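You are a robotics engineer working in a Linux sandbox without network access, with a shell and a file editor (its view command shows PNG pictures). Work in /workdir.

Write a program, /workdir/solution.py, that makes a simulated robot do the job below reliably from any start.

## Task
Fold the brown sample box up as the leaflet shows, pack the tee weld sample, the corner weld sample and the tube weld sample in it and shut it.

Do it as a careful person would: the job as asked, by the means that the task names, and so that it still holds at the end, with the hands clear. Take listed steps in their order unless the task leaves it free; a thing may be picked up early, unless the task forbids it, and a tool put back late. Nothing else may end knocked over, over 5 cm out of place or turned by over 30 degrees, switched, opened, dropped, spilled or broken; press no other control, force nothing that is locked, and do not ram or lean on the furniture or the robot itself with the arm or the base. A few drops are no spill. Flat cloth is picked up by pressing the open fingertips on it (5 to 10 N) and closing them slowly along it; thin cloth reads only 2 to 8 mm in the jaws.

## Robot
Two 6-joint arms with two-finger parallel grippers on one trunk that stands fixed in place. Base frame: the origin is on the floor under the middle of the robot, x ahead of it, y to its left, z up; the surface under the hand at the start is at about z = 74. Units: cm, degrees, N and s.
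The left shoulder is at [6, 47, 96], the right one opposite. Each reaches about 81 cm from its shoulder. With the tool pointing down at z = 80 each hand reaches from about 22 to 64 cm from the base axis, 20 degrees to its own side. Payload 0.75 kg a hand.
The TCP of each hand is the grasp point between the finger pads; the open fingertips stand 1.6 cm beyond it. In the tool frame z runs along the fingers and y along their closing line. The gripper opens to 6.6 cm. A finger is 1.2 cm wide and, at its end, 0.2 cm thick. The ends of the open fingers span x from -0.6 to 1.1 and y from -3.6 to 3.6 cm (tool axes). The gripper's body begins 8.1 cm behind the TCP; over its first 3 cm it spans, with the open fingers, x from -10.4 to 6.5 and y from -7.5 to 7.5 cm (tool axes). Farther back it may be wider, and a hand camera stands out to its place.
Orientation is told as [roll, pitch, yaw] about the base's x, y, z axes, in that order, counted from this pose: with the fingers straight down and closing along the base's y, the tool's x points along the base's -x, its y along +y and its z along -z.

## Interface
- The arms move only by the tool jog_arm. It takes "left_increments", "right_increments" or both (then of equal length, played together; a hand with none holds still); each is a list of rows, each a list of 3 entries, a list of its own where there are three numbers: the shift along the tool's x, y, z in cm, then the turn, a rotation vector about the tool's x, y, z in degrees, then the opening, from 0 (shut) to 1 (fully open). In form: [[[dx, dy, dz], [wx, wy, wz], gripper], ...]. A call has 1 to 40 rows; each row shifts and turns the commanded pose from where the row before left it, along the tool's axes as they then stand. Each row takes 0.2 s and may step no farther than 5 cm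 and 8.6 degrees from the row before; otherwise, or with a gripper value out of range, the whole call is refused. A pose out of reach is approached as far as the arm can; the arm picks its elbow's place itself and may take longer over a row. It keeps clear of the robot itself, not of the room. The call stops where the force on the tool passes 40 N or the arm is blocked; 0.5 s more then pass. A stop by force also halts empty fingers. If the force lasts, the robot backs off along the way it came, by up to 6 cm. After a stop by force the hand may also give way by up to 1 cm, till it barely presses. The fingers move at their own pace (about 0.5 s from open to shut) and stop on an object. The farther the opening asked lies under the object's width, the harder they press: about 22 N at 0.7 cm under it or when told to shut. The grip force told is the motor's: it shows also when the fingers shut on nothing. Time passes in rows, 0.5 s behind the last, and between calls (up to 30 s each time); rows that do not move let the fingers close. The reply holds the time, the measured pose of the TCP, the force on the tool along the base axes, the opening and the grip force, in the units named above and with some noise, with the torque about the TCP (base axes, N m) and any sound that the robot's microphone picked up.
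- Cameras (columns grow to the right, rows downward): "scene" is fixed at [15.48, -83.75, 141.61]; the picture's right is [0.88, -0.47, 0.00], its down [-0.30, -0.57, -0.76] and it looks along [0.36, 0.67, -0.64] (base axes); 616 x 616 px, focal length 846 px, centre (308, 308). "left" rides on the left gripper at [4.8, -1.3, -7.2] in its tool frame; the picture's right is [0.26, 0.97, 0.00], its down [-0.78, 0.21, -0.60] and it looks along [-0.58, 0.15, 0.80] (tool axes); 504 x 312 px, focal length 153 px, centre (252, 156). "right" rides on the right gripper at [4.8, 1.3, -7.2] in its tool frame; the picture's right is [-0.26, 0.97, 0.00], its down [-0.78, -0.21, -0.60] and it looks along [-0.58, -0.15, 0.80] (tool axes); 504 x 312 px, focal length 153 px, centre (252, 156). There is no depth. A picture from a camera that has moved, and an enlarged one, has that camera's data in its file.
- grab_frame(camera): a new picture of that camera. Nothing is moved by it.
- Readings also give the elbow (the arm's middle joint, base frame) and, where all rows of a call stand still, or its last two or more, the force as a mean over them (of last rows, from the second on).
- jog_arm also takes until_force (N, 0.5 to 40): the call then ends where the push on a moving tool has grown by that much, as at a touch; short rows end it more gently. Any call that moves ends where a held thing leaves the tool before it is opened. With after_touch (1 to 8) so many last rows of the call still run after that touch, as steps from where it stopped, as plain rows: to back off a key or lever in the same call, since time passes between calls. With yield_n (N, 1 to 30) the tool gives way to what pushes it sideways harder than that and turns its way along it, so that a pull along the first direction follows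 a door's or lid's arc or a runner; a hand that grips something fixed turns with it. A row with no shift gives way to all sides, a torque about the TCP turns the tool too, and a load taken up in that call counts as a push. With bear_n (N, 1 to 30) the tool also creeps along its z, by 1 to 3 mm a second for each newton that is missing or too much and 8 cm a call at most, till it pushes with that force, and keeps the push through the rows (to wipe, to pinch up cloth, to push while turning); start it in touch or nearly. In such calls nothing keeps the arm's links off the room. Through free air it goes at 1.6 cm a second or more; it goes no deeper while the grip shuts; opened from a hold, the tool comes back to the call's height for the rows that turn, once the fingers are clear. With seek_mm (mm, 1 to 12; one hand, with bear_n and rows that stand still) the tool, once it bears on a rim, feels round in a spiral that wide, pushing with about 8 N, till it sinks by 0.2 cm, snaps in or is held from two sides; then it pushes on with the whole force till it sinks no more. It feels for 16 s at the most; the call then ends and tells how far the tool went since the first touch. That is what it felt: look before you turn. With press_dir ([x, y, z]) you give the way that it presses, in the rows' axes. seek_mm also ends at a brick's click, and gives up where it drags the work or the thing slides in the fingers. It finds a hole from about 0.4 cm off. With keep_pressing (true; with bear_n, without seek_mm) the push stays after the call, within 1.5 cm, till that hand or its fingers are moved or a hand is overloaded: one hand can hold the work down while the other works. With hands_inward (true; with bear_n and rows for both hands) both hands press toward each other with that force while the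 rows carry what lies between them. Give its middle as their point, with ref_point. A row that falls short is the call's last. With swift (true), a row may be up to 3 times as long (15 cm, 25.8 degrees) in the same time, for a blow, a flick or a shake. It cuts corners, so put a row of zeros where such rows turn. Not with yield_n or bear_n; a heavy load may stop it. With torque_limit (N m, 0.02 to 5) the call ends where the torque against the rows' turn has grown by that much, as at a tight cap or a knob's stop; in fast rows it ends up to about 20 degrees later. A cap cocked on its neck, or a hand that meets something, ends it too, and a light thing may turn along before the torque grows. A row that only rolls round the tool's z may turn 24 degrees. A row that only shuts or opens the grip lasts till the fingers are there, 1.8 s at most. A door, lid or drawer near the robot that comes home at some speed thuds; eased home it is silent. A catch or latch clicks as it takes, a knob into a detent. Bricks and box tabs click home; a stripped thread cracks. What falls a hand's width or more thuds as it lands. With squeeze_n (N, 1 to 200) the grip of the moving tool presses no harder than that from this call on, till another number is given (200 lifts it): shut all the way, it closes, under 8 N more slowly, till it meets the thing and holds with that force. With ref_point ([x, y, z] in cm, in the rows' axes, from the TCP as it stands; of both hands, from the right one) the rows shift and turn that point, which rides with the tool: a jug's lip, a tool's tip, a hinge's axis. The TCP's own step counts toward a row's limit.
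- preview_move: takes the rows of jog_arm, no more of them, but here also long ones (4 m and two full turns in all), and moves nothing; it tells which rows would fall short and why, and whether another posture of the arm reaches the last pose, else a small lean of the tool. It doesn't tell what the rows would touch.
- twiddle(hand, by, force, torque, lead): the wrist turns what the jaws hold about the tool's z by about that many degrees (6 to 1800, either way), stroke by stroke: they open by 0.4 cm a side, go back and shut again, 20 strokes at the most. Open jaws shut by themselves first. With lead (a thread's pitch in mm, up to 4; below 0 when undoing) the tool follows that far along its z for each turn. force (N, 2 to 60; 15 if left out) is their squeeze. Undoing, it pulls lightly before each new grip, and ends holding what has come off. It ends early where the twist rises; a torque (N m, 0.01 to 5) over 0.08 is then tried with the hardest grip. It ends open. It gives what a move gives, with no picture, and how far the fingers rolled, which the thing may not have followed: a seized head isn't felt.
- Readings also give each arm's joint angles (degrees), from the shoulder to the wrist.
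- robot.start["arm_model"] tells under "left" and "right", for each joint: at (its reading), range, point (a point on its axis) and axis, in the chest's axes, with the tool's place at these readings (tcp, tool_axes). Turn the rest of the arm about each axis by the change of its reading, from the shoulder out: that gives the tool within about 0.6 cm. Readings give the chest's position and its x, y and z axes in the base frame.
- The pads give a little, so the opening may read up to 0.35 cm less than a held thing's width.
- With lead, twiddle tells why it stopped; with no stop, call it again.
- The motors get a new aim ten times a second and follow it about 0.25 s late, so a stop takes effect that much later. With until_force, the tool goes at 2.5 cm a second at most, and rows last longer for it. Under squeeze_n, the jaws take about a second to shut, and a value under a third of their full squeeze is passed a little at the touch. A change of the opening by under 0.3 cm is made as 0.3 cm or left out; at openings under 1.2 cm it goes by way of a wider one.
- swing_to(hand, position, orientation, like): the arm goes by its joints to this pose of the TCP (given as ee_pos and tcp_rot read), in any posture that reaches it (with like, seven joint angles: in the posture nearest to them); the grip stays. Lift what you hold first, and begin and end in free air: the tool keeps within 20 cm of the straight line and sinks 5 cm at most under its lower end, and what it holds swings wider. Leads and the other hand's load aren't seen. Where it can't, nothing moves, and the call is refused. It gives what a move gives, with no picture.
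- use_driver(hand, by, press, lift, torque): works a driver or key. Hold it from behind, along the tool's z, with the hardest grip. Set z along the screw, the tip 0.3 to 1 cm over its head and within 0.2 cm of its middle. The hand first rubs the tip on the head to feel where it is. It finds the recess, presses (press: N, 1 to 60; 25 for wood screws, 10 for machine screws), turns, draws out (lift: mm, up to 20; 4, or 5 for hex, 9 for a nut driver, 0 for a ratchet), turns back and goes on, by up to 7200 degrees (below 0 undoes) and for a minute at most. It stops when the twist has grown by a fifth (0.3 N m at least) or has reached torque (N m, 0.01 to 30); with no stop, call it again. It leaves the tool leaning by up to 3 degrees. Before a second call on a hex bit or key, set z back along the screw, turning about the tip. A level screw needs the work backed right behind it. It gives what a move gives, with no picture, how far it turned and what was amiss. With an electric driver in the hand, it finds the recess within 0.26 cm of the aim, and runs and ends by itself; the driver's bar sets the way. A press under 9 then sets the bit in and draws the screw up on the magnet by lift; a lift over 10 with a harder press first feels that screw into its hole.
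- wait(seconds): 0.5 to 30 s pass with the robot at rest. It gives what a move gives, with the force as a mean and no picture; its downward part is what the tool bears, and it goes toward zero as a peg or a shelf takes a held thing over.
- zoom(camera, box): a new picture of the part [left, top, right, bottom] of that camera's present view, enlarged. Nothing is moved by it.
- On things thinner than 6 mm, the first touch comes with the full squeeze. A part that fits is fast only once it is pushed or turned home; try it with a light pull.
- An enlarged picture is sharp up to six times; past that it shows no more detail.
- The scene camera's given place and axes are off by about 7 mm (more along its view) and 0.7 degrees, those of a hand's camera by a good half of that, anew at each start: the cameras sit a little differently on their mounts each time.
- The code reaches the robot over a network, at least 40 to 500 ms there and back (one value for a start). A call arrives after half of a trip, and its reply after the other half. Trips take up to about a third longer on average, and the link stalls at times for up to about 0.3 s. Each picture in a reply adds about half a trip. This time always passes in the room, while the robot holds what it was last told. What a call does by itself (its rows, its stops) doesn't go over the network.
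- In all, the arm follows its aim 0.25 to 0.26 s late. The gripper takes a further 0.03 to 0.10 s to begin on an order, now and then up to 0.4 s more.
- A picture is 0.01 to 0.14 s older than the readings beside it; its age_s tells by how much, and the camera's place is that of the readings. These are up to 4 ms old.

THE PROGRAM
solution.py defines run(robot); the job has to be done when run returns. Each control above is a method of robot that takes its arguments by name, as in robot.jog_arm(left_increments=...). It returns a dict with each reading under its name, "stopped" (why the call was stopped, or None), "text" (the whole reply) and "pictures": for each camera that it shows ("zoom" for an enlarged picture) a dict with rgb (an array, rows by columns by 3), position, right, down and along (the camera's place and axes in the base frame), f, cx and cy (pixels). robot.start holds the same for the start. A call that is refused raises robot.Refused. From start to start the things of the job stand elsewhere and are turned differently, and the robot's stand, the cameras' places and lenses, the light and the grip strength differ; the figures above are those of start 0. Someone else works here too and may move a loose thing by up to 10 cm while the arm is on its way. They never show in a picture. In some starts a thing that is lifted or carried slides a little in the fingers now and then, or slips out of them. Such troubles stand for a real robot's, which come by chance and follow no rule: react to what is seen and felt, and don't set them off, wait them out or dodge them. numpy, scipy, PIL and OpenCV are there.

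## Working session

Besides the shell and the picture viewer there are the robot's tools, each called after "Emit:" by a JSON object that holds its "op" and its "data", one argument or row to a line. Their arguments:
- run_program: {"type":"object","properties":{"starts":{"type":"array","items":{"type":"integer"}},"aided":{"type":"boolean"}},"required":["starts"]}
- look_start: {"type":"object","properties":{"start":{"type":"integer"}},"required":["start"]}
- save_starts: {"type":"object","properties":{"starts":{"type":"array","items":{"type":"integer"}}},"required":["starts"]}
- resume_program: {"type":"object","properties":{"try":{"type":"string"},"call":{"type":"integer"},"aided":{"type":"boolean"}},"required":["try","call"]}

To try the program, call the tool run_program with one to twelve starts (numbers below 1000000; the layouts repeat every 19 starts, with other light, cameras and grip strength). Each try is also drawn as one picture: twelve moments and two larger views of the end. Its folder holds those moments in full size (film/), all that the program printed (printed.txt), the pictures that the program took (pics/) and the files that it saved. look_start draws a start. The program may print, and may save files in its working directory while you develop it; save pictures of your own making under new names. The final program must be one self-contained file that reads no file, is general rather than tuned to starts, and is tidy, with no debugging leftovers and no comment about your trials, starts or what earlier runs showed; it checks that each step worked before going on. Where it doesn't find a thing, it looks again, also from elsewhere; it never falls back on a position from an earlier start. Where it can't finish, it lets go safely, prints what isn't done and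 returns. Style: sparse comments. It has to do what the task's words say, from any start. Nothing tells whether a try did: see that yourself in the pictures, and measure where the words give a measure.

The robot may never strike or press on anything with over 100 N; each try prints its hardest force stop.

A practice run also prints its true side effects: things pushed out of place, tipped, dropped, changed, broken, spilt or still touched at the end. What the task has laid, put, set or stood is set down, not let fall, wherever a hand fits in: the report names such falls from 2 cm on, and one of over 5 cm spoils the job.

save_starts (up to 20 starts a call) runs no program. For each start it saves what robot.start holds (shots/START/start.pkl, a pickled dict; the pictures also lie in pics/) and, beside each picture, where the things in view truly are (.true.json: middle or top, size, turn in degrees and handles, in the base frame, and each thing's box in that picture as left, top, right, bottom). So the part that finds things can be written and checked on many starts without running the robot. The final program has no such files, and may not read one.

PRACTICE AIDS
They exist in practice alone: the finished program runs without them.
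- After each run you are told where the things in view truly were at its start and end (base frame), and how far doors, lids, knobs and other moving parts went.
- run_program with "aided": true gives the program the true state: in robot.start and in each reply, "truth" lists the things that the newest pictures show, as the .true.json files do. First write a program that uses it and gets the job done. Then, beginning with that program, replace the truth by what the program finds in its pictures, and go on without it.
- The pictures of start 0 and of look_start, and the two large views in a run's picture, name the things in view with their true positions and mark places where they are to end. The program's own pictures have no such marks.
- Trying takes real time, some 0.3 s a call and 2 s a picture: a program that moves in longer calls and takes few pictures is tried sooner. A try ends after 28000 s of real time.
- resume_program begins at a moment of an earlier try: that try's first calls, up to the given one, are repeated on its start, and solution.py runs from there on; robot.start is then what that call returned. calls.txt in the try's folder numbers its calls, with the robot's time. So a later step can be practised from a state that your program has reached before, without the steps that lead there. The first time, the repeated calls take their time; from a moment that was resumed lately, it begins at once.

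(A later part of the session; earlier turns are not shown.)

Emit:
{"op": "run_program", "data": {
  "starts": [2013,2023,2031,2014,2004,2010,2012],
  "aided": true
}}

```text
start 2013: the program ran to its end; ended at 468 s after 283 calls; force stops 1, the hardest at 40 N; side effects: none; picture: runs/117_start2013/film.png
truly, at the start (base frame, cm): brown sample box middle [45.4, 10.1, 74.1], turned -32.0 degrees; tee weld sample middle [32.9, 24.7, 75.0], turned -150.0 degrees; brown sample box inside top [45.5, 10.3, 74.3], turned -32.0 degrees; corner weld sample middle [36.7, 33.1, 75.0], turned -38.0 degrees; tube weld sample middle [59.5, -7.3, 75.0], turned 172.0 degrees; brown sample box left lid wing middle [44.9, 28.2, 74.1], turned to 0.0 degrees (shut 90.0, open 0.0); brown sample box left back ear middle [40.1, 22.4, 74.1], turned to 0.0 degrees (shut 90.0, open 0.0); brown sample box left side middle [36.0, 16.1, 74.1], turned to 0.0 degrees (shut 90.0, open 0.0); brown sample box inner wall middle [38.9, -0.1, 74.1], turned to 0.0 degrees (shut 90.0, open 0.0); brown sample box wall top middle [40.1, 1.8, 74.1], turned to -0.0 degrees (shut 90.0, open 0.0); brown sample box left front ear middle [31.9, 9.5, 74.1], turned to -0.0 degrees (shut 90.0, open 0.0); brown sample box lid middle [53.3, 22.6, 74.1], turned to -0.0 degrees (shut 90.0, open 0.0); brown sample box front wall middle [41.3, 3.7, 74.1], turned to -0.0 degrees (shut 90.0, open 0.0); brown sample box back wall middle [49.5, 16.6, 74.1], turned to -0.0 degrees (shut 90.0, open 0.0); brown sample box lid flap middle [56.8, 28.2, 74.1], turned to 0.0 degrees (shut 90.0, open 0.0); brown sample box right front ear middle [50.7, -2.3, 74.1], turned to -0.0 degrees (shut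 90.0, open 0.0)
truly, at the end (base frame, cm): brown sample box middle [39.7, -6.3, 74.2], turned -42.0 degrees; tee weld sample middle [28.1, 30.4, 75.0], turned -149.0 degrees; brown sample box inside top [39.8, -6.1, 74.3], turned -42.0 degrees; corner weld sample middle [36.7, 33.1, 75.0], turned -38.0 degrees; tube weld sample middle [60.2, -14.5, 75.0], turned 173.0 degrees; brown sample box inner wall middle [31.6, -15.3, 74.1], turned to -0.0 degrees (shut 90.0, open 0.0); brown sample box right front ear middle [42.3, -18.7, 76.0], turned to -21.1 degrees (shut 90.0, open 0.0); brown sample box wall top middle [33.1, -13.7, 74.1], turned to -0.0 degrees (shut 90.0, open 0.0); brown sample box front wall middle [34.7, -12.0, 74.1], turned to -0.5 degrees (shut 90.0, open 0.0); brown sample box left front ear middle [30.2, -6.4, 76.1], turned to 62.9 degrees (shut 90.0, open 0.0); brown sample box left lid wing middle [42.1, 11.6, 74.2], turned to 0.5 degrees (shut 90.0, open 0.0); brown sample box right side middle [46.7, -12.4, 76.1], turned to 85.2 degrees (shut 90.0, open 0.0); brown sample box left back ear middle [37.8, 2.1, 76.1], turned to 98.5 degrees (shut 90.0, open 0.0); brown sample box left side middle [32.9, -0.2, 76.1], turned to 89.4 degrees (shut 90.0, open 0.0); brown sample box right back ear middle [52.2, -7.4, 76.0], turned to -21.1 degrees (shut 90.0, open 0.0); brown sample box lid flap middle [53.9, 9.7, 74.2], turned to 0.6 degrees (shut 90.0, open 0.0)
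truly, parts that move: brown sample box left lid wing turns from 90 (shut) to 0 (open) degrees: 0 at the start, 0 to 0.5 on the way, 0.5 at the end; brown sample box left back ear turns from 90 (shut) to 0 (open) degrees: 0 at the start, -72.3 to 172 on the way, 98.5 at the end; brown sample box left side turns from 90 (shut) to 0 (open) degrees: 0 at the start, -0.1 to 158.8 on the way, 89.4 at the end; brown sample box inner wall turns from 90 (shut) to 0 (open) degrees: 0 at the start, 0 to 0 on the way, -0 at the end; brown sample box wall top turns from 90 (shut) to 0 (open) degrees: -0 at the start, -0 to -0 on the way, -0 at the end; brown sample box left front ear turns from 90 (shut) to 0 (open) degrees: -0 at the start, -72.4 to 168.7 on the way, 62.9 at the end; brown sample box lid turns from 90 (shut) to 0 (open) degrees: -0 at the start, -0.2 to 0.2 on the way, 0.1 at the end; brown sample box front wall turns from 90 (shut) to 0 (open) degrees: -0 at the start, -0.6 to 0.1 on the way, -0.5 at the end
Trouble in trying to fold an ear in: the box is not to be seen as it should be.
Trouble in trying to fold an ear in: a hand was stopped: stopped in row 2 (left hand): the force on the tool passed its limit at 40 N (the readings are from after the stop); the commanded pose is now the measured one.

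start 2023: the program ran to its end; ended at 431 s after 281 calls; force stops 1, the hardest at 40 N; side effects: lab box lid is still touched; picture: runs/117_start2023/film.png
truly, at the start (base frame, cm): brown sample box middle [44.8, -20.1, 74.1], turned 95.0 degrees; tee weld sample middle [27.0, -5.0, 75.0], turned 18.0 degrees; brown sample box inside top [44.6, -20.1, 74.3], turned 95.0 degrees; corner weld sample middle [36.0, 11.4, 75.0], turned -135.0 degrees; tube weld sample middle [27.6, -45.2, 75.0], turned -143.0 degrees; brown sample box left lid wing middle [30.7, -31.4, 74.1], turned to 0.0 degrees (shut 90.0, open 0.0); brown sample box left back ear middle [38.2, -31.8, 74.1], turned to 0.0 degrees (shut 90.0, open 0.0); brown sample box lid middle [30.1, -21.4, 74.1], turned to -0.0 degrees (shut 90.0, open 0.0); brown sample box left side middle [45.7, -31.2, 74.1], turned to 0.0 degrees (shut 90.0, open 0.0); brown sample box back wall middle [37.2, -20.8, 74.1], turned to -0.0 degrees (shut 90.0, open 0.0); brown sample box lid flap middle [23.5, -21.9, 74.1], turned to 0.0 degrees (shut 90.0, open 0.0); brown sample box right lid wing middle [29.0, -11.3, 74.1], turned to 0.0 degrees (shut 90.0, open 0.0); brown sample box right back ear middle [36.3, -9.7, 74.1], turned to 0.0 degrees (shut 90.0, open 0.0); brown sample box left front ear middle [53.4, -30.5, 74.1], turned to -0.0 degrees (shut 90.0, open 0.0); brown sample box right side middle [43.9, -9.0, 74.1], turned to 0.0 degrees (shut 90.0, open 0.0); brown sample box front wall middle [52.4, -19.5, 74.1], turned to -0.0 degrees (shut 90.0, open 0.0)
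truly, at the end (base frame, cm): brown sample box middle [38.5, -8.8, 74.2], turned -40.0 degrees; tee weld sample middle [28.1, 22.4, 75.0], turned 18.0 degrees; brown sample box inside top [38.6, -8.7, 74.3], turned -40.0 degrees; corner weld sample middle [35.7, 27.3, 75.0], turned -134.0 degrees; tube weld sample middle [27.6, -45.2, 75.0], turned -143.0 degrees; brown sample box left lid wing middle [40.2, 9.2, 74.2], turned to 0.4 degrees (shut 90.0, open 0.0); brown sample box right front ear middle [40.3, -17.5, 76.3], turned to 85.3 degrees (shut 90.0, open 0.0); brown sample box lid middle [47.8, 2.6, 74.1], turned to 0.2 degrees (shut 90.0, open 0.0); brown sample box left back ear middle [36.5, -0.4, 76.0], turned to 92.1 degrees (shut 90.0, open 0.0); brown sample box back wall middle [43.3, -2.9, 74.1], turned to -0.2 degrees (shut 90.0, open 0.0); brown sample box right side middle [45.7, -14.7, 76.1], turned to 84.1 degrees (shut 90.0, open 0.0); brown sample box lid flap middle [52.1, 7.7, 74.2], turned to 0.3 degrees (shut 90.0, open 0.0); brown sample box right back ear middle [47.3, -9.3, 76.3], turned to 91.9 degrees (shut 90.0, open 0.0); brown sample box front wall middle [33.6, -14.7, 74.2], turned to 0.0 degrees (shut 90.0, open 0.0); brown sample box left side middle [31.5, -3.0, 76.1], turned to 91.9 degrees (shut 90.0, open 0.0); brown sample box wall top middle [32.1, -16.4, 74.2], turned to 0.4 degrees (shut 90.0, open 0.0)
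truly, parts that move: brown sample box left lid wing turns from 90 (shut) to 0 (open) degrees: 0 at the start, 0 to 0.4 on the way, 0.4 at the end; brown sample box left back ear turns from 90 (shut) to 0 (open) degrees: 0 at the start, -64.2 to 172 on the way, 92.1 at the end; brown sample box lid turns from 90 (shut) to 0 (open) degrees: -0 at the start, -0.3 to 0.4 on the way, 0.2 at the end; brown sample box left side turns from 90 (shut) to 0 (open) degrees: 0 at the start, 0 to 155.9 on the way, 91.9 at the end; brown sample box back wall turns from 90 (shut) to 0 (open) degrees: -0 at the start, -0.5 to 0.5 on the way, -0.2 at the end; brown sample box lid flap turns from 90 (shut) to 0 (open) degrees: 0 at the start, 0 to 0.3 on the way, 0.3 at the end; brown sample box right lid wing turns from 90 (shut) to 0 (open) degrees: 0 at the start, 0 to 0.3 on the way, 0.2 at the end; brown sample box right back ear turns from 90 (shut) to 0 (open) degrees: 0 at the start, -72.4 to 172 on the way, 91.9 at the end
Trouble in trying to fold a side up: a hand was stopped: stopped in row 4 (left hand): the force on the tool passed its limit at 40 N (the readings are from after the stop); the commanded pose is now the measured one.

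start 2031: the program ran to its end; ended at 308 s after 172 calls; force stops 0; side effects: lab box lid is still touched; picture: runs/117_start2031/film.png
truly, at the start (base frame, cm): brown sample box middle [41.0, 4.3, 74.1], turned -63.0 degrees; tee weld sample middle [35.3, 31.4, 75.0], turned -142.0 degrees; brown sample box inside top [41.2, 4.4, 74.3], turned -63.0 degrees; corner weld sample middle [29.1, 25.3, 75.0], turned -23.0 degrees; tube weld sample middle [61.0, -7.0, 75.0], turned 22.0 degrees; brown sample box inner wall middle [30.2, -1.2, 74.1], turned to 0.0 degrees (shut 90.0, open 0.0); brown sample box wall top middle [32.2, -0.2, 74.1], turned to -0.0 degrees (shut 90.0, open 0.0); brown sample box front wall middle [34.2, 0.9, 74.1], turned to -0.0 degrees (shut 90.0, open 0.0); brown sample box left front ear middle [29.1, 10.7, 74.1], turned to -0.0 degrees (shut 90.0, open 0.0); brown sample box right front ear middle [39.2, -9.1, 74.1], turned to -0.0 degrees (shut 90.0, open 0.0); brown sample box left back ear middle [42.7, 17.6, 74.1], turned to 0.0 degrees (shut 90.0, open 0.0); sample box leaflet middle [57.4, 48.3, 87.3], turned -51.0 degrees; brown sample box left side middle [36.0, 14.2, 74.1], turned to 0.0 degrees (shut 90.0, open 0.0); brown sample box left lid wing middle [49.8, 20.1, 74.1], turned to 0.0 degrees (shut 90.0, open 0.0); brown sample box right side middle [46.1, -5.6, 74.1], turned to 0.0 degrees (shut 90.0, open 0.0); brown sample box back wall middle [47.8, 7.8, 74.1], turned to -0.0 degrees (shut 90.0, open 0.0)
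truly, at the end (base frame, cm): brown sample box middle [36.8, -6.8, 74.2], turned -47.0 degrees; tee weld sample middle [35.3, 31.4, 75.0], turned -142.0 degrees; brown sample box inside top [36.9, -6.6, 74.3], turned -47.0 degrees; corner weld sample middle [29.1, 25.3, 75.0], turned -23.0 degrees; tube weld sample middle [58.0, -16.2, 75.0], turned 22.0 degrees; brown sample box left lid wing middle [40.7, 10.8, 74.2], turned to 0.5 degrees (shut 90.0, open 0.0); brown sample box right front ear middle [37.5, -15.5, 76.3], turned to 87.3 degrees (shut 90.0, open 0.0); brown sample box lid middle [47.5, 3.3, 74.1], turned to 0.2 degrees (shut 90.0, open 0.0); brown sample box left back ear middle [35.6, 1.6, 76.0], turned to 101.0 degrees (shut 90.0, open 0.0); brown sample box right side middle [43.1, -13.6, 76.1], turned to 84.4 degrees (shut 90.0, open 0.0); brown sample box back wall middle [42.3, -1.5, 74.1], turned to -0.2 degrees (shut 90.0, open 0.0); brown sample box lid flap middle [52.3, 7.9, 74.2], turned to 0.3 degrees (shut 90.0, open 0.0); brown sample box right back ear middle [45.4, -8.4, 76.3], turned to 93.4 degrees (shut 90.0, open 0.0); brown sample box left side middle [30.5, -0.2, 76.1], turned to 92.3 degrees (shut 90.0, open 0.0); brown sample box front wall middle [31.2, -12.0, 74.2], turned to -0.0 degrees (shut 90.0, open 0.0); brown sample box wall top middle [29.5, -13.6, 74.2], turned to -0.0 degrees (shut 90.0, open 0.0)
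truly, parts that move: brown sample box inner wall turns from 90 (shut) to 0 (open) degrees: 0 at the start, 0 to 0 on the way, -0 at the end; brown sample box wall top turns from 90 (shut) to 0 (open) degrees: -0 at the start, -0 to -0 on the way, -0 at the end; brown sample box front wall turns from 90 (shut) to 0 (open) degrees: -0 at the start, -0.1 to 0.8 on the way, -0 at the end; brown sample box left front ear turns from 90 (shut) to 0 (open) degrees: -0 at the start, -73.6 to 159.1 on the way, 81.4 at the end; brown sample box right front ear turns from 90 (shut) to 0 (open) degrees: -0 at the start, -71.4 to 165.7 on the way, 87.3 at the end; brown sample box left back ear turns from 90 (shut) to 0 (open) degrees: 0 at the start, -73.6 to 172 on the way, 101 at the end; brown sample box left side turns from 90 (shut) to 0 (open) degrees: 0 at the start, 0 to 159.4 on the way, 92.3 at the end; brown sample box left lid wing turns from 90 (shut) to 0 (open) degrees: 0 at the start, 0 to 0.5 on the way, 0.5 at the end
Trouble in trying to fold an ear in: a hand was stopped: out of reach.

start 2014: the program ran to its end; ended at 478 s after 268 calls; force stops 0; side effects: lab box lid is still touched; picture: runs/117_start2014/film.png
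truly, at the start (base frame, cm): brown sample box middle [51.7, -21.9, 74.1], turned 146.0 degrees; tee weld sample middle [28.5, -13.5, 75.0], turned 110.0 degrees; brown sample box inside top [51.6, -22.1, 74.3], turned 146.0 degrees; corner weld sample middle [38.0, 8.0, 75.0], turned 0.0 degrees; tube weld sample middle [26.1, -36.3, 75.0], turned -33.0 degrees; brown sample box lid flap middle [39.8, -39.7, 74.1], turned to 0.0 degrees (shut 90.0, open 0.0); brown sample box right front ear middle [46.8, -9.3, 74.1], turned to -0.0 degrees (shut 90.0, open 0.0); brown sample box lid middle [43.5, -34.1, 74.1], turned to -0.0 degrees (shut 90.0, open 0.0); brown sample box left lid wing middle [51.7, -40.0, 74.1], turned to 0.0 degrees (shut 90.0, open 0.0); brown sample box right side middle [42.5, -15.7, 74.1], turned to 0.0 degrees (shut 90.0, open 0.0); brown sample box right lid wing middle [35.0, -28.7, 74.1], turned to 0.0 degrees (shut 90.0, open 0.0); brown sample box back wall middle [47.4, -28.3, 74.1], turned to -0.0 degrees (shut 90.0, open 0.0); brown sample box right back ear middle [38.3, -22.0, 74.1], turned to 0.0 degrees (shut 90.0, open 0.0); brown sample box left back ear middle [56.7, -34.4, 74.1], turned to 0.0 degrees (shut 90.0, open 0.0); brown sample box wall top middle [57.2, -13.7, 74.1], turned to -0.0 degrees (shut 90.0, open 0.0); brown sample box inner wall middle [58.5, -11.8, 74.1], turned to 0.0 degrees (shut 90.0, open 0.0)
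truly, at the end (base frame, cm): brown sample box middle [36.6, -6.1, 74.2], turned -48.0 degrees; tee weld sample middle [32.3, -46.5, 75.0], turned 108.0 degrees; brown sample box inside top [36.7, -6.0, 74.3], turned -48.0 degrees; corner weld sample middle [26.7, 23.2, 75.0], turned 2.0 degrees; tube weld sample middle [26.1, -36.3, 75.0], turned -33.0 degrees; brown sample box left lid wing middle [40.8, 11.4, 74.2], turned to 0.5 degrees (shut 90.0, open 0.0); brown sample box right front ear middle [37.2, -14.9, 76.3], turned to 86.9 degrees (shut 90.0, open 0.0); brown sample box lid middle [47.4, 3.8, 74.1], turned to 0.2 degrees (shut 90.0, open 0.0); brown sample box left back ear middle [35.5, 2.3, 76.1], turned to 101.2 degrees (shut 90.0, open 0.0); brown sample box back wall middle [42.2, -1.0, 74.1], turned to -0.2 degrees (shut 90.0, open 0.0); brown sample box right side middle [42.8, -13.0, 76.1], turned to 84.8 degrees (shut 90.0, open 0.0); brown sample box lid flap middle [52.4, 8.3, 74.2], turned to 0.3 degrees (shut 90.0, open 0.0); brown sample box right back ear middle [45.2, -7.9, 76.3], turned to 93.2 degrees (shut 90.0, open 0.0); brown sample box front wall middle [30.9, -11.3, 74.2], turned to 0.5 degrees (shut 90.0, open 0.0); brown sample box left side middle [30.4, 0.6, 76.1], turned to 90.8 degrees (shut 90.0, open 0.0); brown sample box wall top middle [29.2, -12.8, 74.2], turned to 0.4 degrees (shut 90.0, open 0.0)
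truly, parts that move: brown sample box lid flap turns from 90 (shut) to 0 (open) degrees: 0 at the start, 0 to 0.4 on the way, 0.3 at the end; brown sample box right front ear turns from 90 (shut) to 0 (open) degrees: -0 at the start, -26.4 to 166 on the way, 86.9 at the end; brown sample box lid turns from 90 (shut) to 0 (open) degrees: -0 at the start, -0.1 to 0.6 on the way, 0.2 at the end; brown sample box left lid wing turns from 90 (shut) to 0 (open) degrees: 0 at the start, 0 to 0.5 on the way, 0.5 at the end; brown sample box right side turns from 90 (shut) to 0 (open) degrees: 0 at the start, 0 to 145.4 on the way, 84.8 at the end; brown sample box right lid wing turns from 90 (shut) to 0 (open) degrees: 0 at the start, 0 to 0.4 on the way, 0.4 at the end; brown sample box back wall turns from 90 (shut) to 0 (open) degrees: -0 at the start, -0.7 to 0.3 on the way, -0.2 at the end; brown sample box right back ear turns from 90 (shut) to 0 (open) degrees: 0 at the start, -26.3 to 172 on the way, 93.2 at the end

start 2004: the program ran to its end; ended at 570 s after 324 calls; force stops 1, the hardest at 40 N; side effects: lab box lid is still touched; picture: runs/117_start2004/film.png
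truly, at the start (base frame, cm): brown sample box middle [44.8, -20.1, 74.1], turned 95.0 degrees; tee weld sample middle [27.0, -5.0, 75.0], turned 18.0 degrees; brown sample box inside top [44.6, -20.1, 74.3], turned 95.0 degrees; corner weld sample middle [36.0, 11.4, 75.0], turned -135.0 degrees; tube weld sample middle [27.6, -45.2, 75.0], turned -143.0 degrees; brown sample box left lid wing middle [30.7, -31.5, 74.1], turned to 0.0 degrees (shut 90.0, open 0.0); brown sample box left back ear middle [38.2, -31.8, 74.1], turned to 0.0 degrees (shut 90.0, open 0.0); brown sample box left side middle [45.7, -31.2, 74.1], turned to 0.0 degrees (shut 90.0, open 0.0); brown sample box right lid wing middle [29.0, -11.3, 74.1], turned to 0.0 degrees (shut 90.0, open 0.0); brown sample box right back ear middle [36.3, -9.7, 74.1], turned to 0.0 degrees (shut 90.0, open 0.0); brown sample box lid middle [30.1, -21.4, 74.1], turned to -0.0 degrees (shut 90.0, open 0.0); brown sample box back wall middle [37.2, -20.8, 74.1], turned to -0.0 degrees (shut 90.0, open 0.0); brown sample box left front ear middle [53.4, -30.5, 74.1], turned to -0.0 degrees (shut 90.0, open 0.0); brown sample box lid flap middle [23.5, -21.9, 74.1], turned to 0.0 degrees (shut 90.0, open 0.0); brown sample box right side middle [43.9, -9.1, 74.1], turned to 0.0 degrees (shut 90.0, open 0.0); brown sample box right front ear middle [51.6, -8.4, 74.1], turned to -0.0 degrees (shut 90.0, open 0.0)
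truly, at the end (base frame, cm): brown sample box middle [38.5, -10.9, 74.2], turned -18.0 degrees; tee weld sample middle [28.0, 22.3, 75.0], turned 18.0 degrees; brown sample box inside top [38.6, -10.7, 74.3], turned -18.0 degrees; corner weld sample middle [35.7, 29.6, 75.0], turned -134.0 degrees; tube weld sample middle [27.6, -45.2, 75.0], turned -143.0 degrees; brown sample box left lid wing middle [33.7, 6.5, 74.2], turned to 0.5 degrees (shut 90.0, open 0.0); brown sample box right front ear middle [43.5, -18.2, 76.4], turned to 89.7 degrees (shut 90.0, open 0.0); brown sample box lid middle [43.2, 3.1, 74.1], turned to 0.2 degrees (shut 90.0, open 0.0); brown sample box left back ear middle [33.3, -4.0, 76.2], turned to 101.2 degrees (shut 90.0, open 0.0); brown sample box right side middle [47.5, -13.9, 76.1], turned to 82.0 degrees (shut 90.0, open 0.0); brown sample box back wall middle [40.9, -3.6, 74.1], turned to -0.2 degrees (shut 90.0, open 0.0); brown sample box right back ear middle [47.0, -8.2, 76.4], turned to 92.8 degrees (shut 90.0, open 0.0); brown sample box lid flap middle [45.3, 9.4, 74.2], turned to 0.4 degrees (shut 90.0, open 0.0); brown sample box left side middle [29.7, -8.0, 76.1], turned to 86.8 degrees (shut 90.0, open 0.0); brown sample box front wall middle [36.1, -18.1, 74.2], turned to 0.3 degrees (shut 90.0, open 0.0); brown sample box wall top middle [35.4, -20.3, 74.2], turned to 0.8 degrees (shut 90.0, open 0.0)
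truly, parts that move: brown sample box left lid wing turns from 90 (shut) to 0 (open) degrees: 0 at the start, 0 to 0.5 on the way, 0.5 at the end; brown sample box left back ear turns from 90 (shut) to 0 (open) degrees: 0 at the start, -36.9 to 172 on the way, 101.2 at the end; brown sample box left side turns from 90 (shut) to 0 (open) degrees: 0 at the start, 0 to 157.5 on the way, 86.8 at the end; brown sample box right lid wing turns from 90 (shut) to 0 (open) degrees: 0 at the start, 0 to 0.6 on the way, 0.6 at the end; brown sample box right back ear turns from 90 (shut) to 0 (open) degrees: 0 at the start, -31.4 to 172 on the way, 92.8 at the end; brown sample box lid turns from 90 (shut) to 0 (open) degrees: -0 at the start, -0.2 to 0.3 on the way, 0.2 at the end; brown sample box back wall turns from 90 (shut) to 0 (open) degrees: -0 at the start, -0.3 to 0.2 on the way, -0.2 at the end; brown sample box left front ear turns from 90 (shut) to 0 (open) degrees: -0 at the start, -69.7 to 166.3 on the way, 91.3 at the end
Trouble in trying to fold a side up: a hand was stopped: out of reach.
Trouble in trying to fold a side up: a hand was stopped: out of reach.
Trouble in trying to fold a side up: a hand cannot reach that far.
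Trouble in trying to fold a side up: a hand was stopped: stopped in row 2 (left hand): the force on the tool passed its limit at 40 N (the readings are from after the stop); the commanded pose is now the measured one.

start 2010: the program ran to its end; ended at 517 s after 314 calls; force stops 1, the hardest at 40 N; side effects: lab box lid is still touched; picture: runs/117_start2010/film.png
truly, at the start (base frame, cm): brown sample box middle [40.6, -12.4, 74.1], turned -102.0 degrees; tee weld sample middle [41.3, 22.4, 75.0], turned 65.0 degrees; brown sample box inside top [40.7, -12.5, 74.3], turned -102.0 degrees; corner weld sample middle [41.3, 11.2, 75.0], turned -83.0 degrees; tube weld sample middle [30.3, -27.7, 75.0], turned 121.0 degrees; brown sample box left front ear middle [35.3, 0.0, 74.1], turned to -0.0 degrees (shut 90.0, open 0.0); brown sample box left side middle [42.9, -1.6, 74.1], turned to 0.0 degrees (shut 90.0, open 0.0); brown sample box right side middle [38.2, -23.3, 74.1], turned to 0.0 degrees (shut 90.0, open 0.0); brown sample box right front ear middle [30.7, -21.7, 74.1], turned to -0.0 degrees (shut 90.0, open 0.0); brown sample box front wall middle [33.1, -10.9, 74.1], turned to -0.0 degrees (shut 90.0, open 0.0); brown sample box right back ear middle [45.6, -24.9, 74.1], turned to 0.0 degrees (shut 90.0, open 0.0); brown sample box wall top middle [30.9, -10.4, 74.1], turned to -0.0 degrees (shut 90.0, open 0.0); brown sample box back wall middle [48.0, -14.0, 74.1], turned to -0.0 degrees (shut 90.0, open 0.0); brown sample box inner wall middle [28.7, -9.9, 74.1], turned to 0.0 degrees (shut 90.0, open 0.0); brown sample box left back ear middle [50.2, -3.2, 74.1], turned to 0.0 degrees (shut 90.0, open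 0.0); brown sample box right lid wing middle [53.1, -25.4, 74.1], turned to 0.0 degrees (shut 90.0, open 0.0)
truly, at the end (base frame, cm): brown sample box middle [37.5, -5.2, 74.2], turned -44.0 degrees; tee weld sample middle [42.2, 30.1, 75.0], turned 64.0 degrees; corner weld sample middle [29.6, 20.1, 75.0], turned -84.0 degrees; tube weld sample middle [32.8, -31.9, 75.0], turned 121.0 degrees; brown sample box left lid wing middle [40.7, 12.6, 74.2], turned to 0.5 degrees (shut 90.0, open 0.0); brown sample box lid middle [47.8, 5.4, 74.1], turned to 0.2 degrees (shut 90.0, open 0.0); brown sample box left back ear middle [35.9, 3.2, 76.2], turned to 101.1 degrees (shut 90.0, open 0.0); brown sample box right back ear middle [50.5, -7.2, 75.2], turned to -3.9 degrees (shut 90.0, open 0.0); brown sample box back wall middle [42.8, 0.3, 74.1], turned to -0.1 degrees (shut 90.0, open 0.0); brown sample box right side middle [45.2, -12.6, 75.4], turned to 37.4 degrees (shut 90.0, open 0.0); brown sample box lid flap middle [52.4, 10.2, 74.2], turned to 0.3 degrees (shut 90.0, open 0.0); brown sample box left side middle [30.9, 1.2, 76.1], turned to 87.7 degrees (shut 90.0, open 0.0); brown sample box right lid wing middle [55.2, -1.4, 74.2], turned to 0.4 degrees (shut 90.0, open 0.0); brown sample box right front ear middle [39.9, -18.2, 75.2], turned to -3.8 degrees (shut 90.0, open 0.0); brown sample box left front ear middle [28.9, -4.4, 76.2], turned to 87.0 degrees (shut 90.0, open 0.0); brown sample box front wall middle [32.2, -10.7, 74.2], turned to 0.2 degrees (shut 90.0, open 0.0)
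truly, parts that move: brown sample box left front ear turns from 90 (shut) to 0 (open) degrees: -0 at the start, -68.3 to 164.4 on the way, 87 at the end; brown sample box left side turns from 90 (shut) to 0 (open) degrees: 0 at the start, -0.2 to 157.2 on the way, 87.7 at the end; brown sample box right side turns from 90 (shut) to 0 (open) degrees: 0 at the start, 0 to 144.3 on the way, 37.4 at the end; brown sample box right front ear turns from 90 (shut) to 0 (open) degrees: -0 at the start, -23.2 to 0.2 on the way, -3.8 at the end; brown sample box front wall turns from 90 (shut) to 0 (open) degrees: -0 at the start, -0.2 to 0.2 on the way, 0.2 at the end; brown sample box right back ear turns from 90 (shut) to 0 (open) degrees: 0 at the start, -23.2 to 0.7 on the way, -3.9 at the end; brown sample box wall top turns from 90 (shut) to 0 (open) degrees: -0 at the start, -0 to 0.9 on the way, 0.9 at the end; brown sample box back wall turns from 90 (shut) to 0 (open) degrees: -0 at the start, -0.2 to 0.4 on the way, -0.1 at the end
Trouble in trying to fold a side up: a hand was stopped: stopped in row 5 (right hand): the force on the tool passed its limit at 40 N (the readings are from after the stop); the commanded pose is now the measured one.

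start 2012: the program ran to its end; ended at 298 s after 172 calls; force stops 0; side effects: lab box lid is still touched; picture: runs/117_start2012/film.png
truly, at the start (base frame, cm): brown sample box middle [41.0, 4.3, 74.1], turned -63.0 degrees; tee weld sample middle [35.3, 31.4, 75.0], turned -142.0 degrees; brown sample box inside top [41.2, 4.4, 74.3], turned -63.0 degrees; corner weld sample middle [29.1, 25.3, 75.0], turned -23.0 degrees; tube weld sample middle [61.0, -7.0, 75.0], turned 22.0 degrees; brown sample box right front ear middle [39.2, -9.1, 74.1], turned to -0.0 degrees (shut 90.0, open 0.0); brown sample box wall top middle [32.2, -0.2, 74.1], turned to -0.0 degrees (shut 90.0, open 0.0); brown sample box inner wall middle [30.2, -1.2, 74.1], turned to 0.0 degrees (shut 90.0, open 0.0); brown sample box front wall middle [34.2, 0.9, 74.1], turned to -0.0 degrees (shut 90.0, open 0.0); brown sample box right side middle [46.1, -5.6, 74.1], turned to 0.0 degrees (shut 90.0, open 0.0); sample box leaflet middle [57.4, 48.3, 87.3], turned -51.0 degrees; brown sample box right back ear middle [52.8, -2.1, 74.1], turned to 0.0 degrees (shut 90.0, open 0.0); brown sample box left front ear middle [29.1, 10.7, 74.1], turned to -0.0 degrees (shut 90.0, open 0.0); brown sample box back wall middle [47.8, 7.8, 74.1], turned to -0.0 degrees (shut 90.0, open 0.0); brown sample box left side middle [36.0, 14.2, 74.1], turned to 0.0 degrees (shut 90.0, open 0.0); brown sample box right lid wing middle [59.0, 2.2, 74.1], turned to 0.0 degrees (shut 90.0, open 0.0)
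truly, at the end (base frame, cm): brown sample box middle [37.9, -6.3, 74.2], turned -47.0 degrees; tee weld sample middle [35.3, 31.4, 75.0], turned -142.0 degrees; brown sample box inside top [38.0, -6.2, 74.3], turned -47.0 degrees; corner weld sample middle [29.1, 25.3, 75.0], turned -23.0 degrees; tube weld sample middle [58.0, -16.2, 75.0], turned 22.0 degrees; brown sample box left lid wing middle [42.0, 11.3, 74.2], turned to 0.5 degrees (shut 90.0, open 0.0); brown sample box right front ear middle [38.8, -15.1, 76.4], turned to 89.7 degrees (shut 90.0, open 0.0); brown sample box lid middle [48.7, 3.7, 74.1], turned to 0.2 degrees (shut 90.0, open 0.0); brown sample box left back ear middle [36.8, 2.1, 76.0], turned to 100.9 degrees (shut 90.0, open 0.0); brown sample box right side middle [44.3, -13.2, 76.1], turned to 82.5 degrees (shut 90.0, open 0.0); brown sample box back wall middle [43.5, -1.1, 74.1], turned to -0.2 degrees (shut 90.0, open 0.0); brown sample box lid flap middle [53.6, 8.2, 74.2], turned to 0.3 degrees (shut 90.0, open 0.0); brown sample box right back ear middle [46.4, -8.3, 76.4], turned to 101.2 degrees (shut 90.0, open 0.0); brown sample box left side middle [31.7, 0.3, 76.1], turned to 92.3 degrees (shut 90.0, open 0.0); brown sample box front wall middle [32.3, -11.5, 74.2], turned to -0.0 degrees (shut 90.0, open 0.0); brown sample box wall top middle [30.6, -13.1, 74.2], turned to -0.0 degrees (shut 90.0, open 0.0)
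truly, parts that move: brown sample box right front ear turns from 90 (shut) to 0 (open) degrees: -0 at the start, -68.8 to 165.8 on the way, 89.7 at the end; brown sample box wall top turns from 90 (shut) to 0 (open) degrees: -0 at the start, -0 to -0 on the way, -0 at the end; brown sample box inner wall turns from 90 (shut) to 0 (open) degrees: 0 at the start, 0 to 0 on the way, -0 at the end; brown sample box front wall turns from 90 (shut) to 0 (open) degrees: -0 at the start, -0.9 to 0.3 on the way, -0 at the end; brown sample box right side turns from 90 (shut) to 0 (open) degrees: 0 at the start, -0.1 to 158.1 on the way, 82.5 at the end; brown sample box right back ear turns from 90 (shut) to 0 (open) degrees: 0 at the start, -68.8 to 172 on the way, 101.2 at the end; brown sample box left front ear turns from 90 (shut) to 0 (open) degrees: -0 at the start, -75.4 to 163.3 on the way, 84.8 at the end; brown sample box back wall turns from 90 (shut) to 0 (open) degrees: -0 at the start, -2.4 to 0.2 on the way, -0.2 at the end
```

```bash
cd /workdir; ls runs | tail -12; cat dev/tr.sh; wc -l src/*
```

```text
116_start2023
116_start2027
116_start2028
116_start2031
116_start2035
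117_start2004
117_start2010
117_start2012
117_start2013
117_start2014
117_start2023
117_start2031
#!/bin/sh
cd /workdir; for r in runs/$1_*; do echo "== $(basename $r): $(grep -c STEP $r/log.txt) steps; retries: $(grep -E '^STEP .* [1-9]$' $r/log.txt | awk '{printf "%s-%s ", $2,$4}')"; grep -E "TROUBLE|GAVE|CRASH" $r/log.txt | cut -c1-${W:-130} | uniq -c | head -${2:-6}; done
    85 src/a_math.py
   223 src/b_arm.py
   114 src/c_box.py
   353 src/d_sight.py
   420 src/e_job.py
   337 src/f_fold.py
   205 src/g_lid.py
   191 src/h_pack.py
   178 src/i_all.py
  2106 total
```

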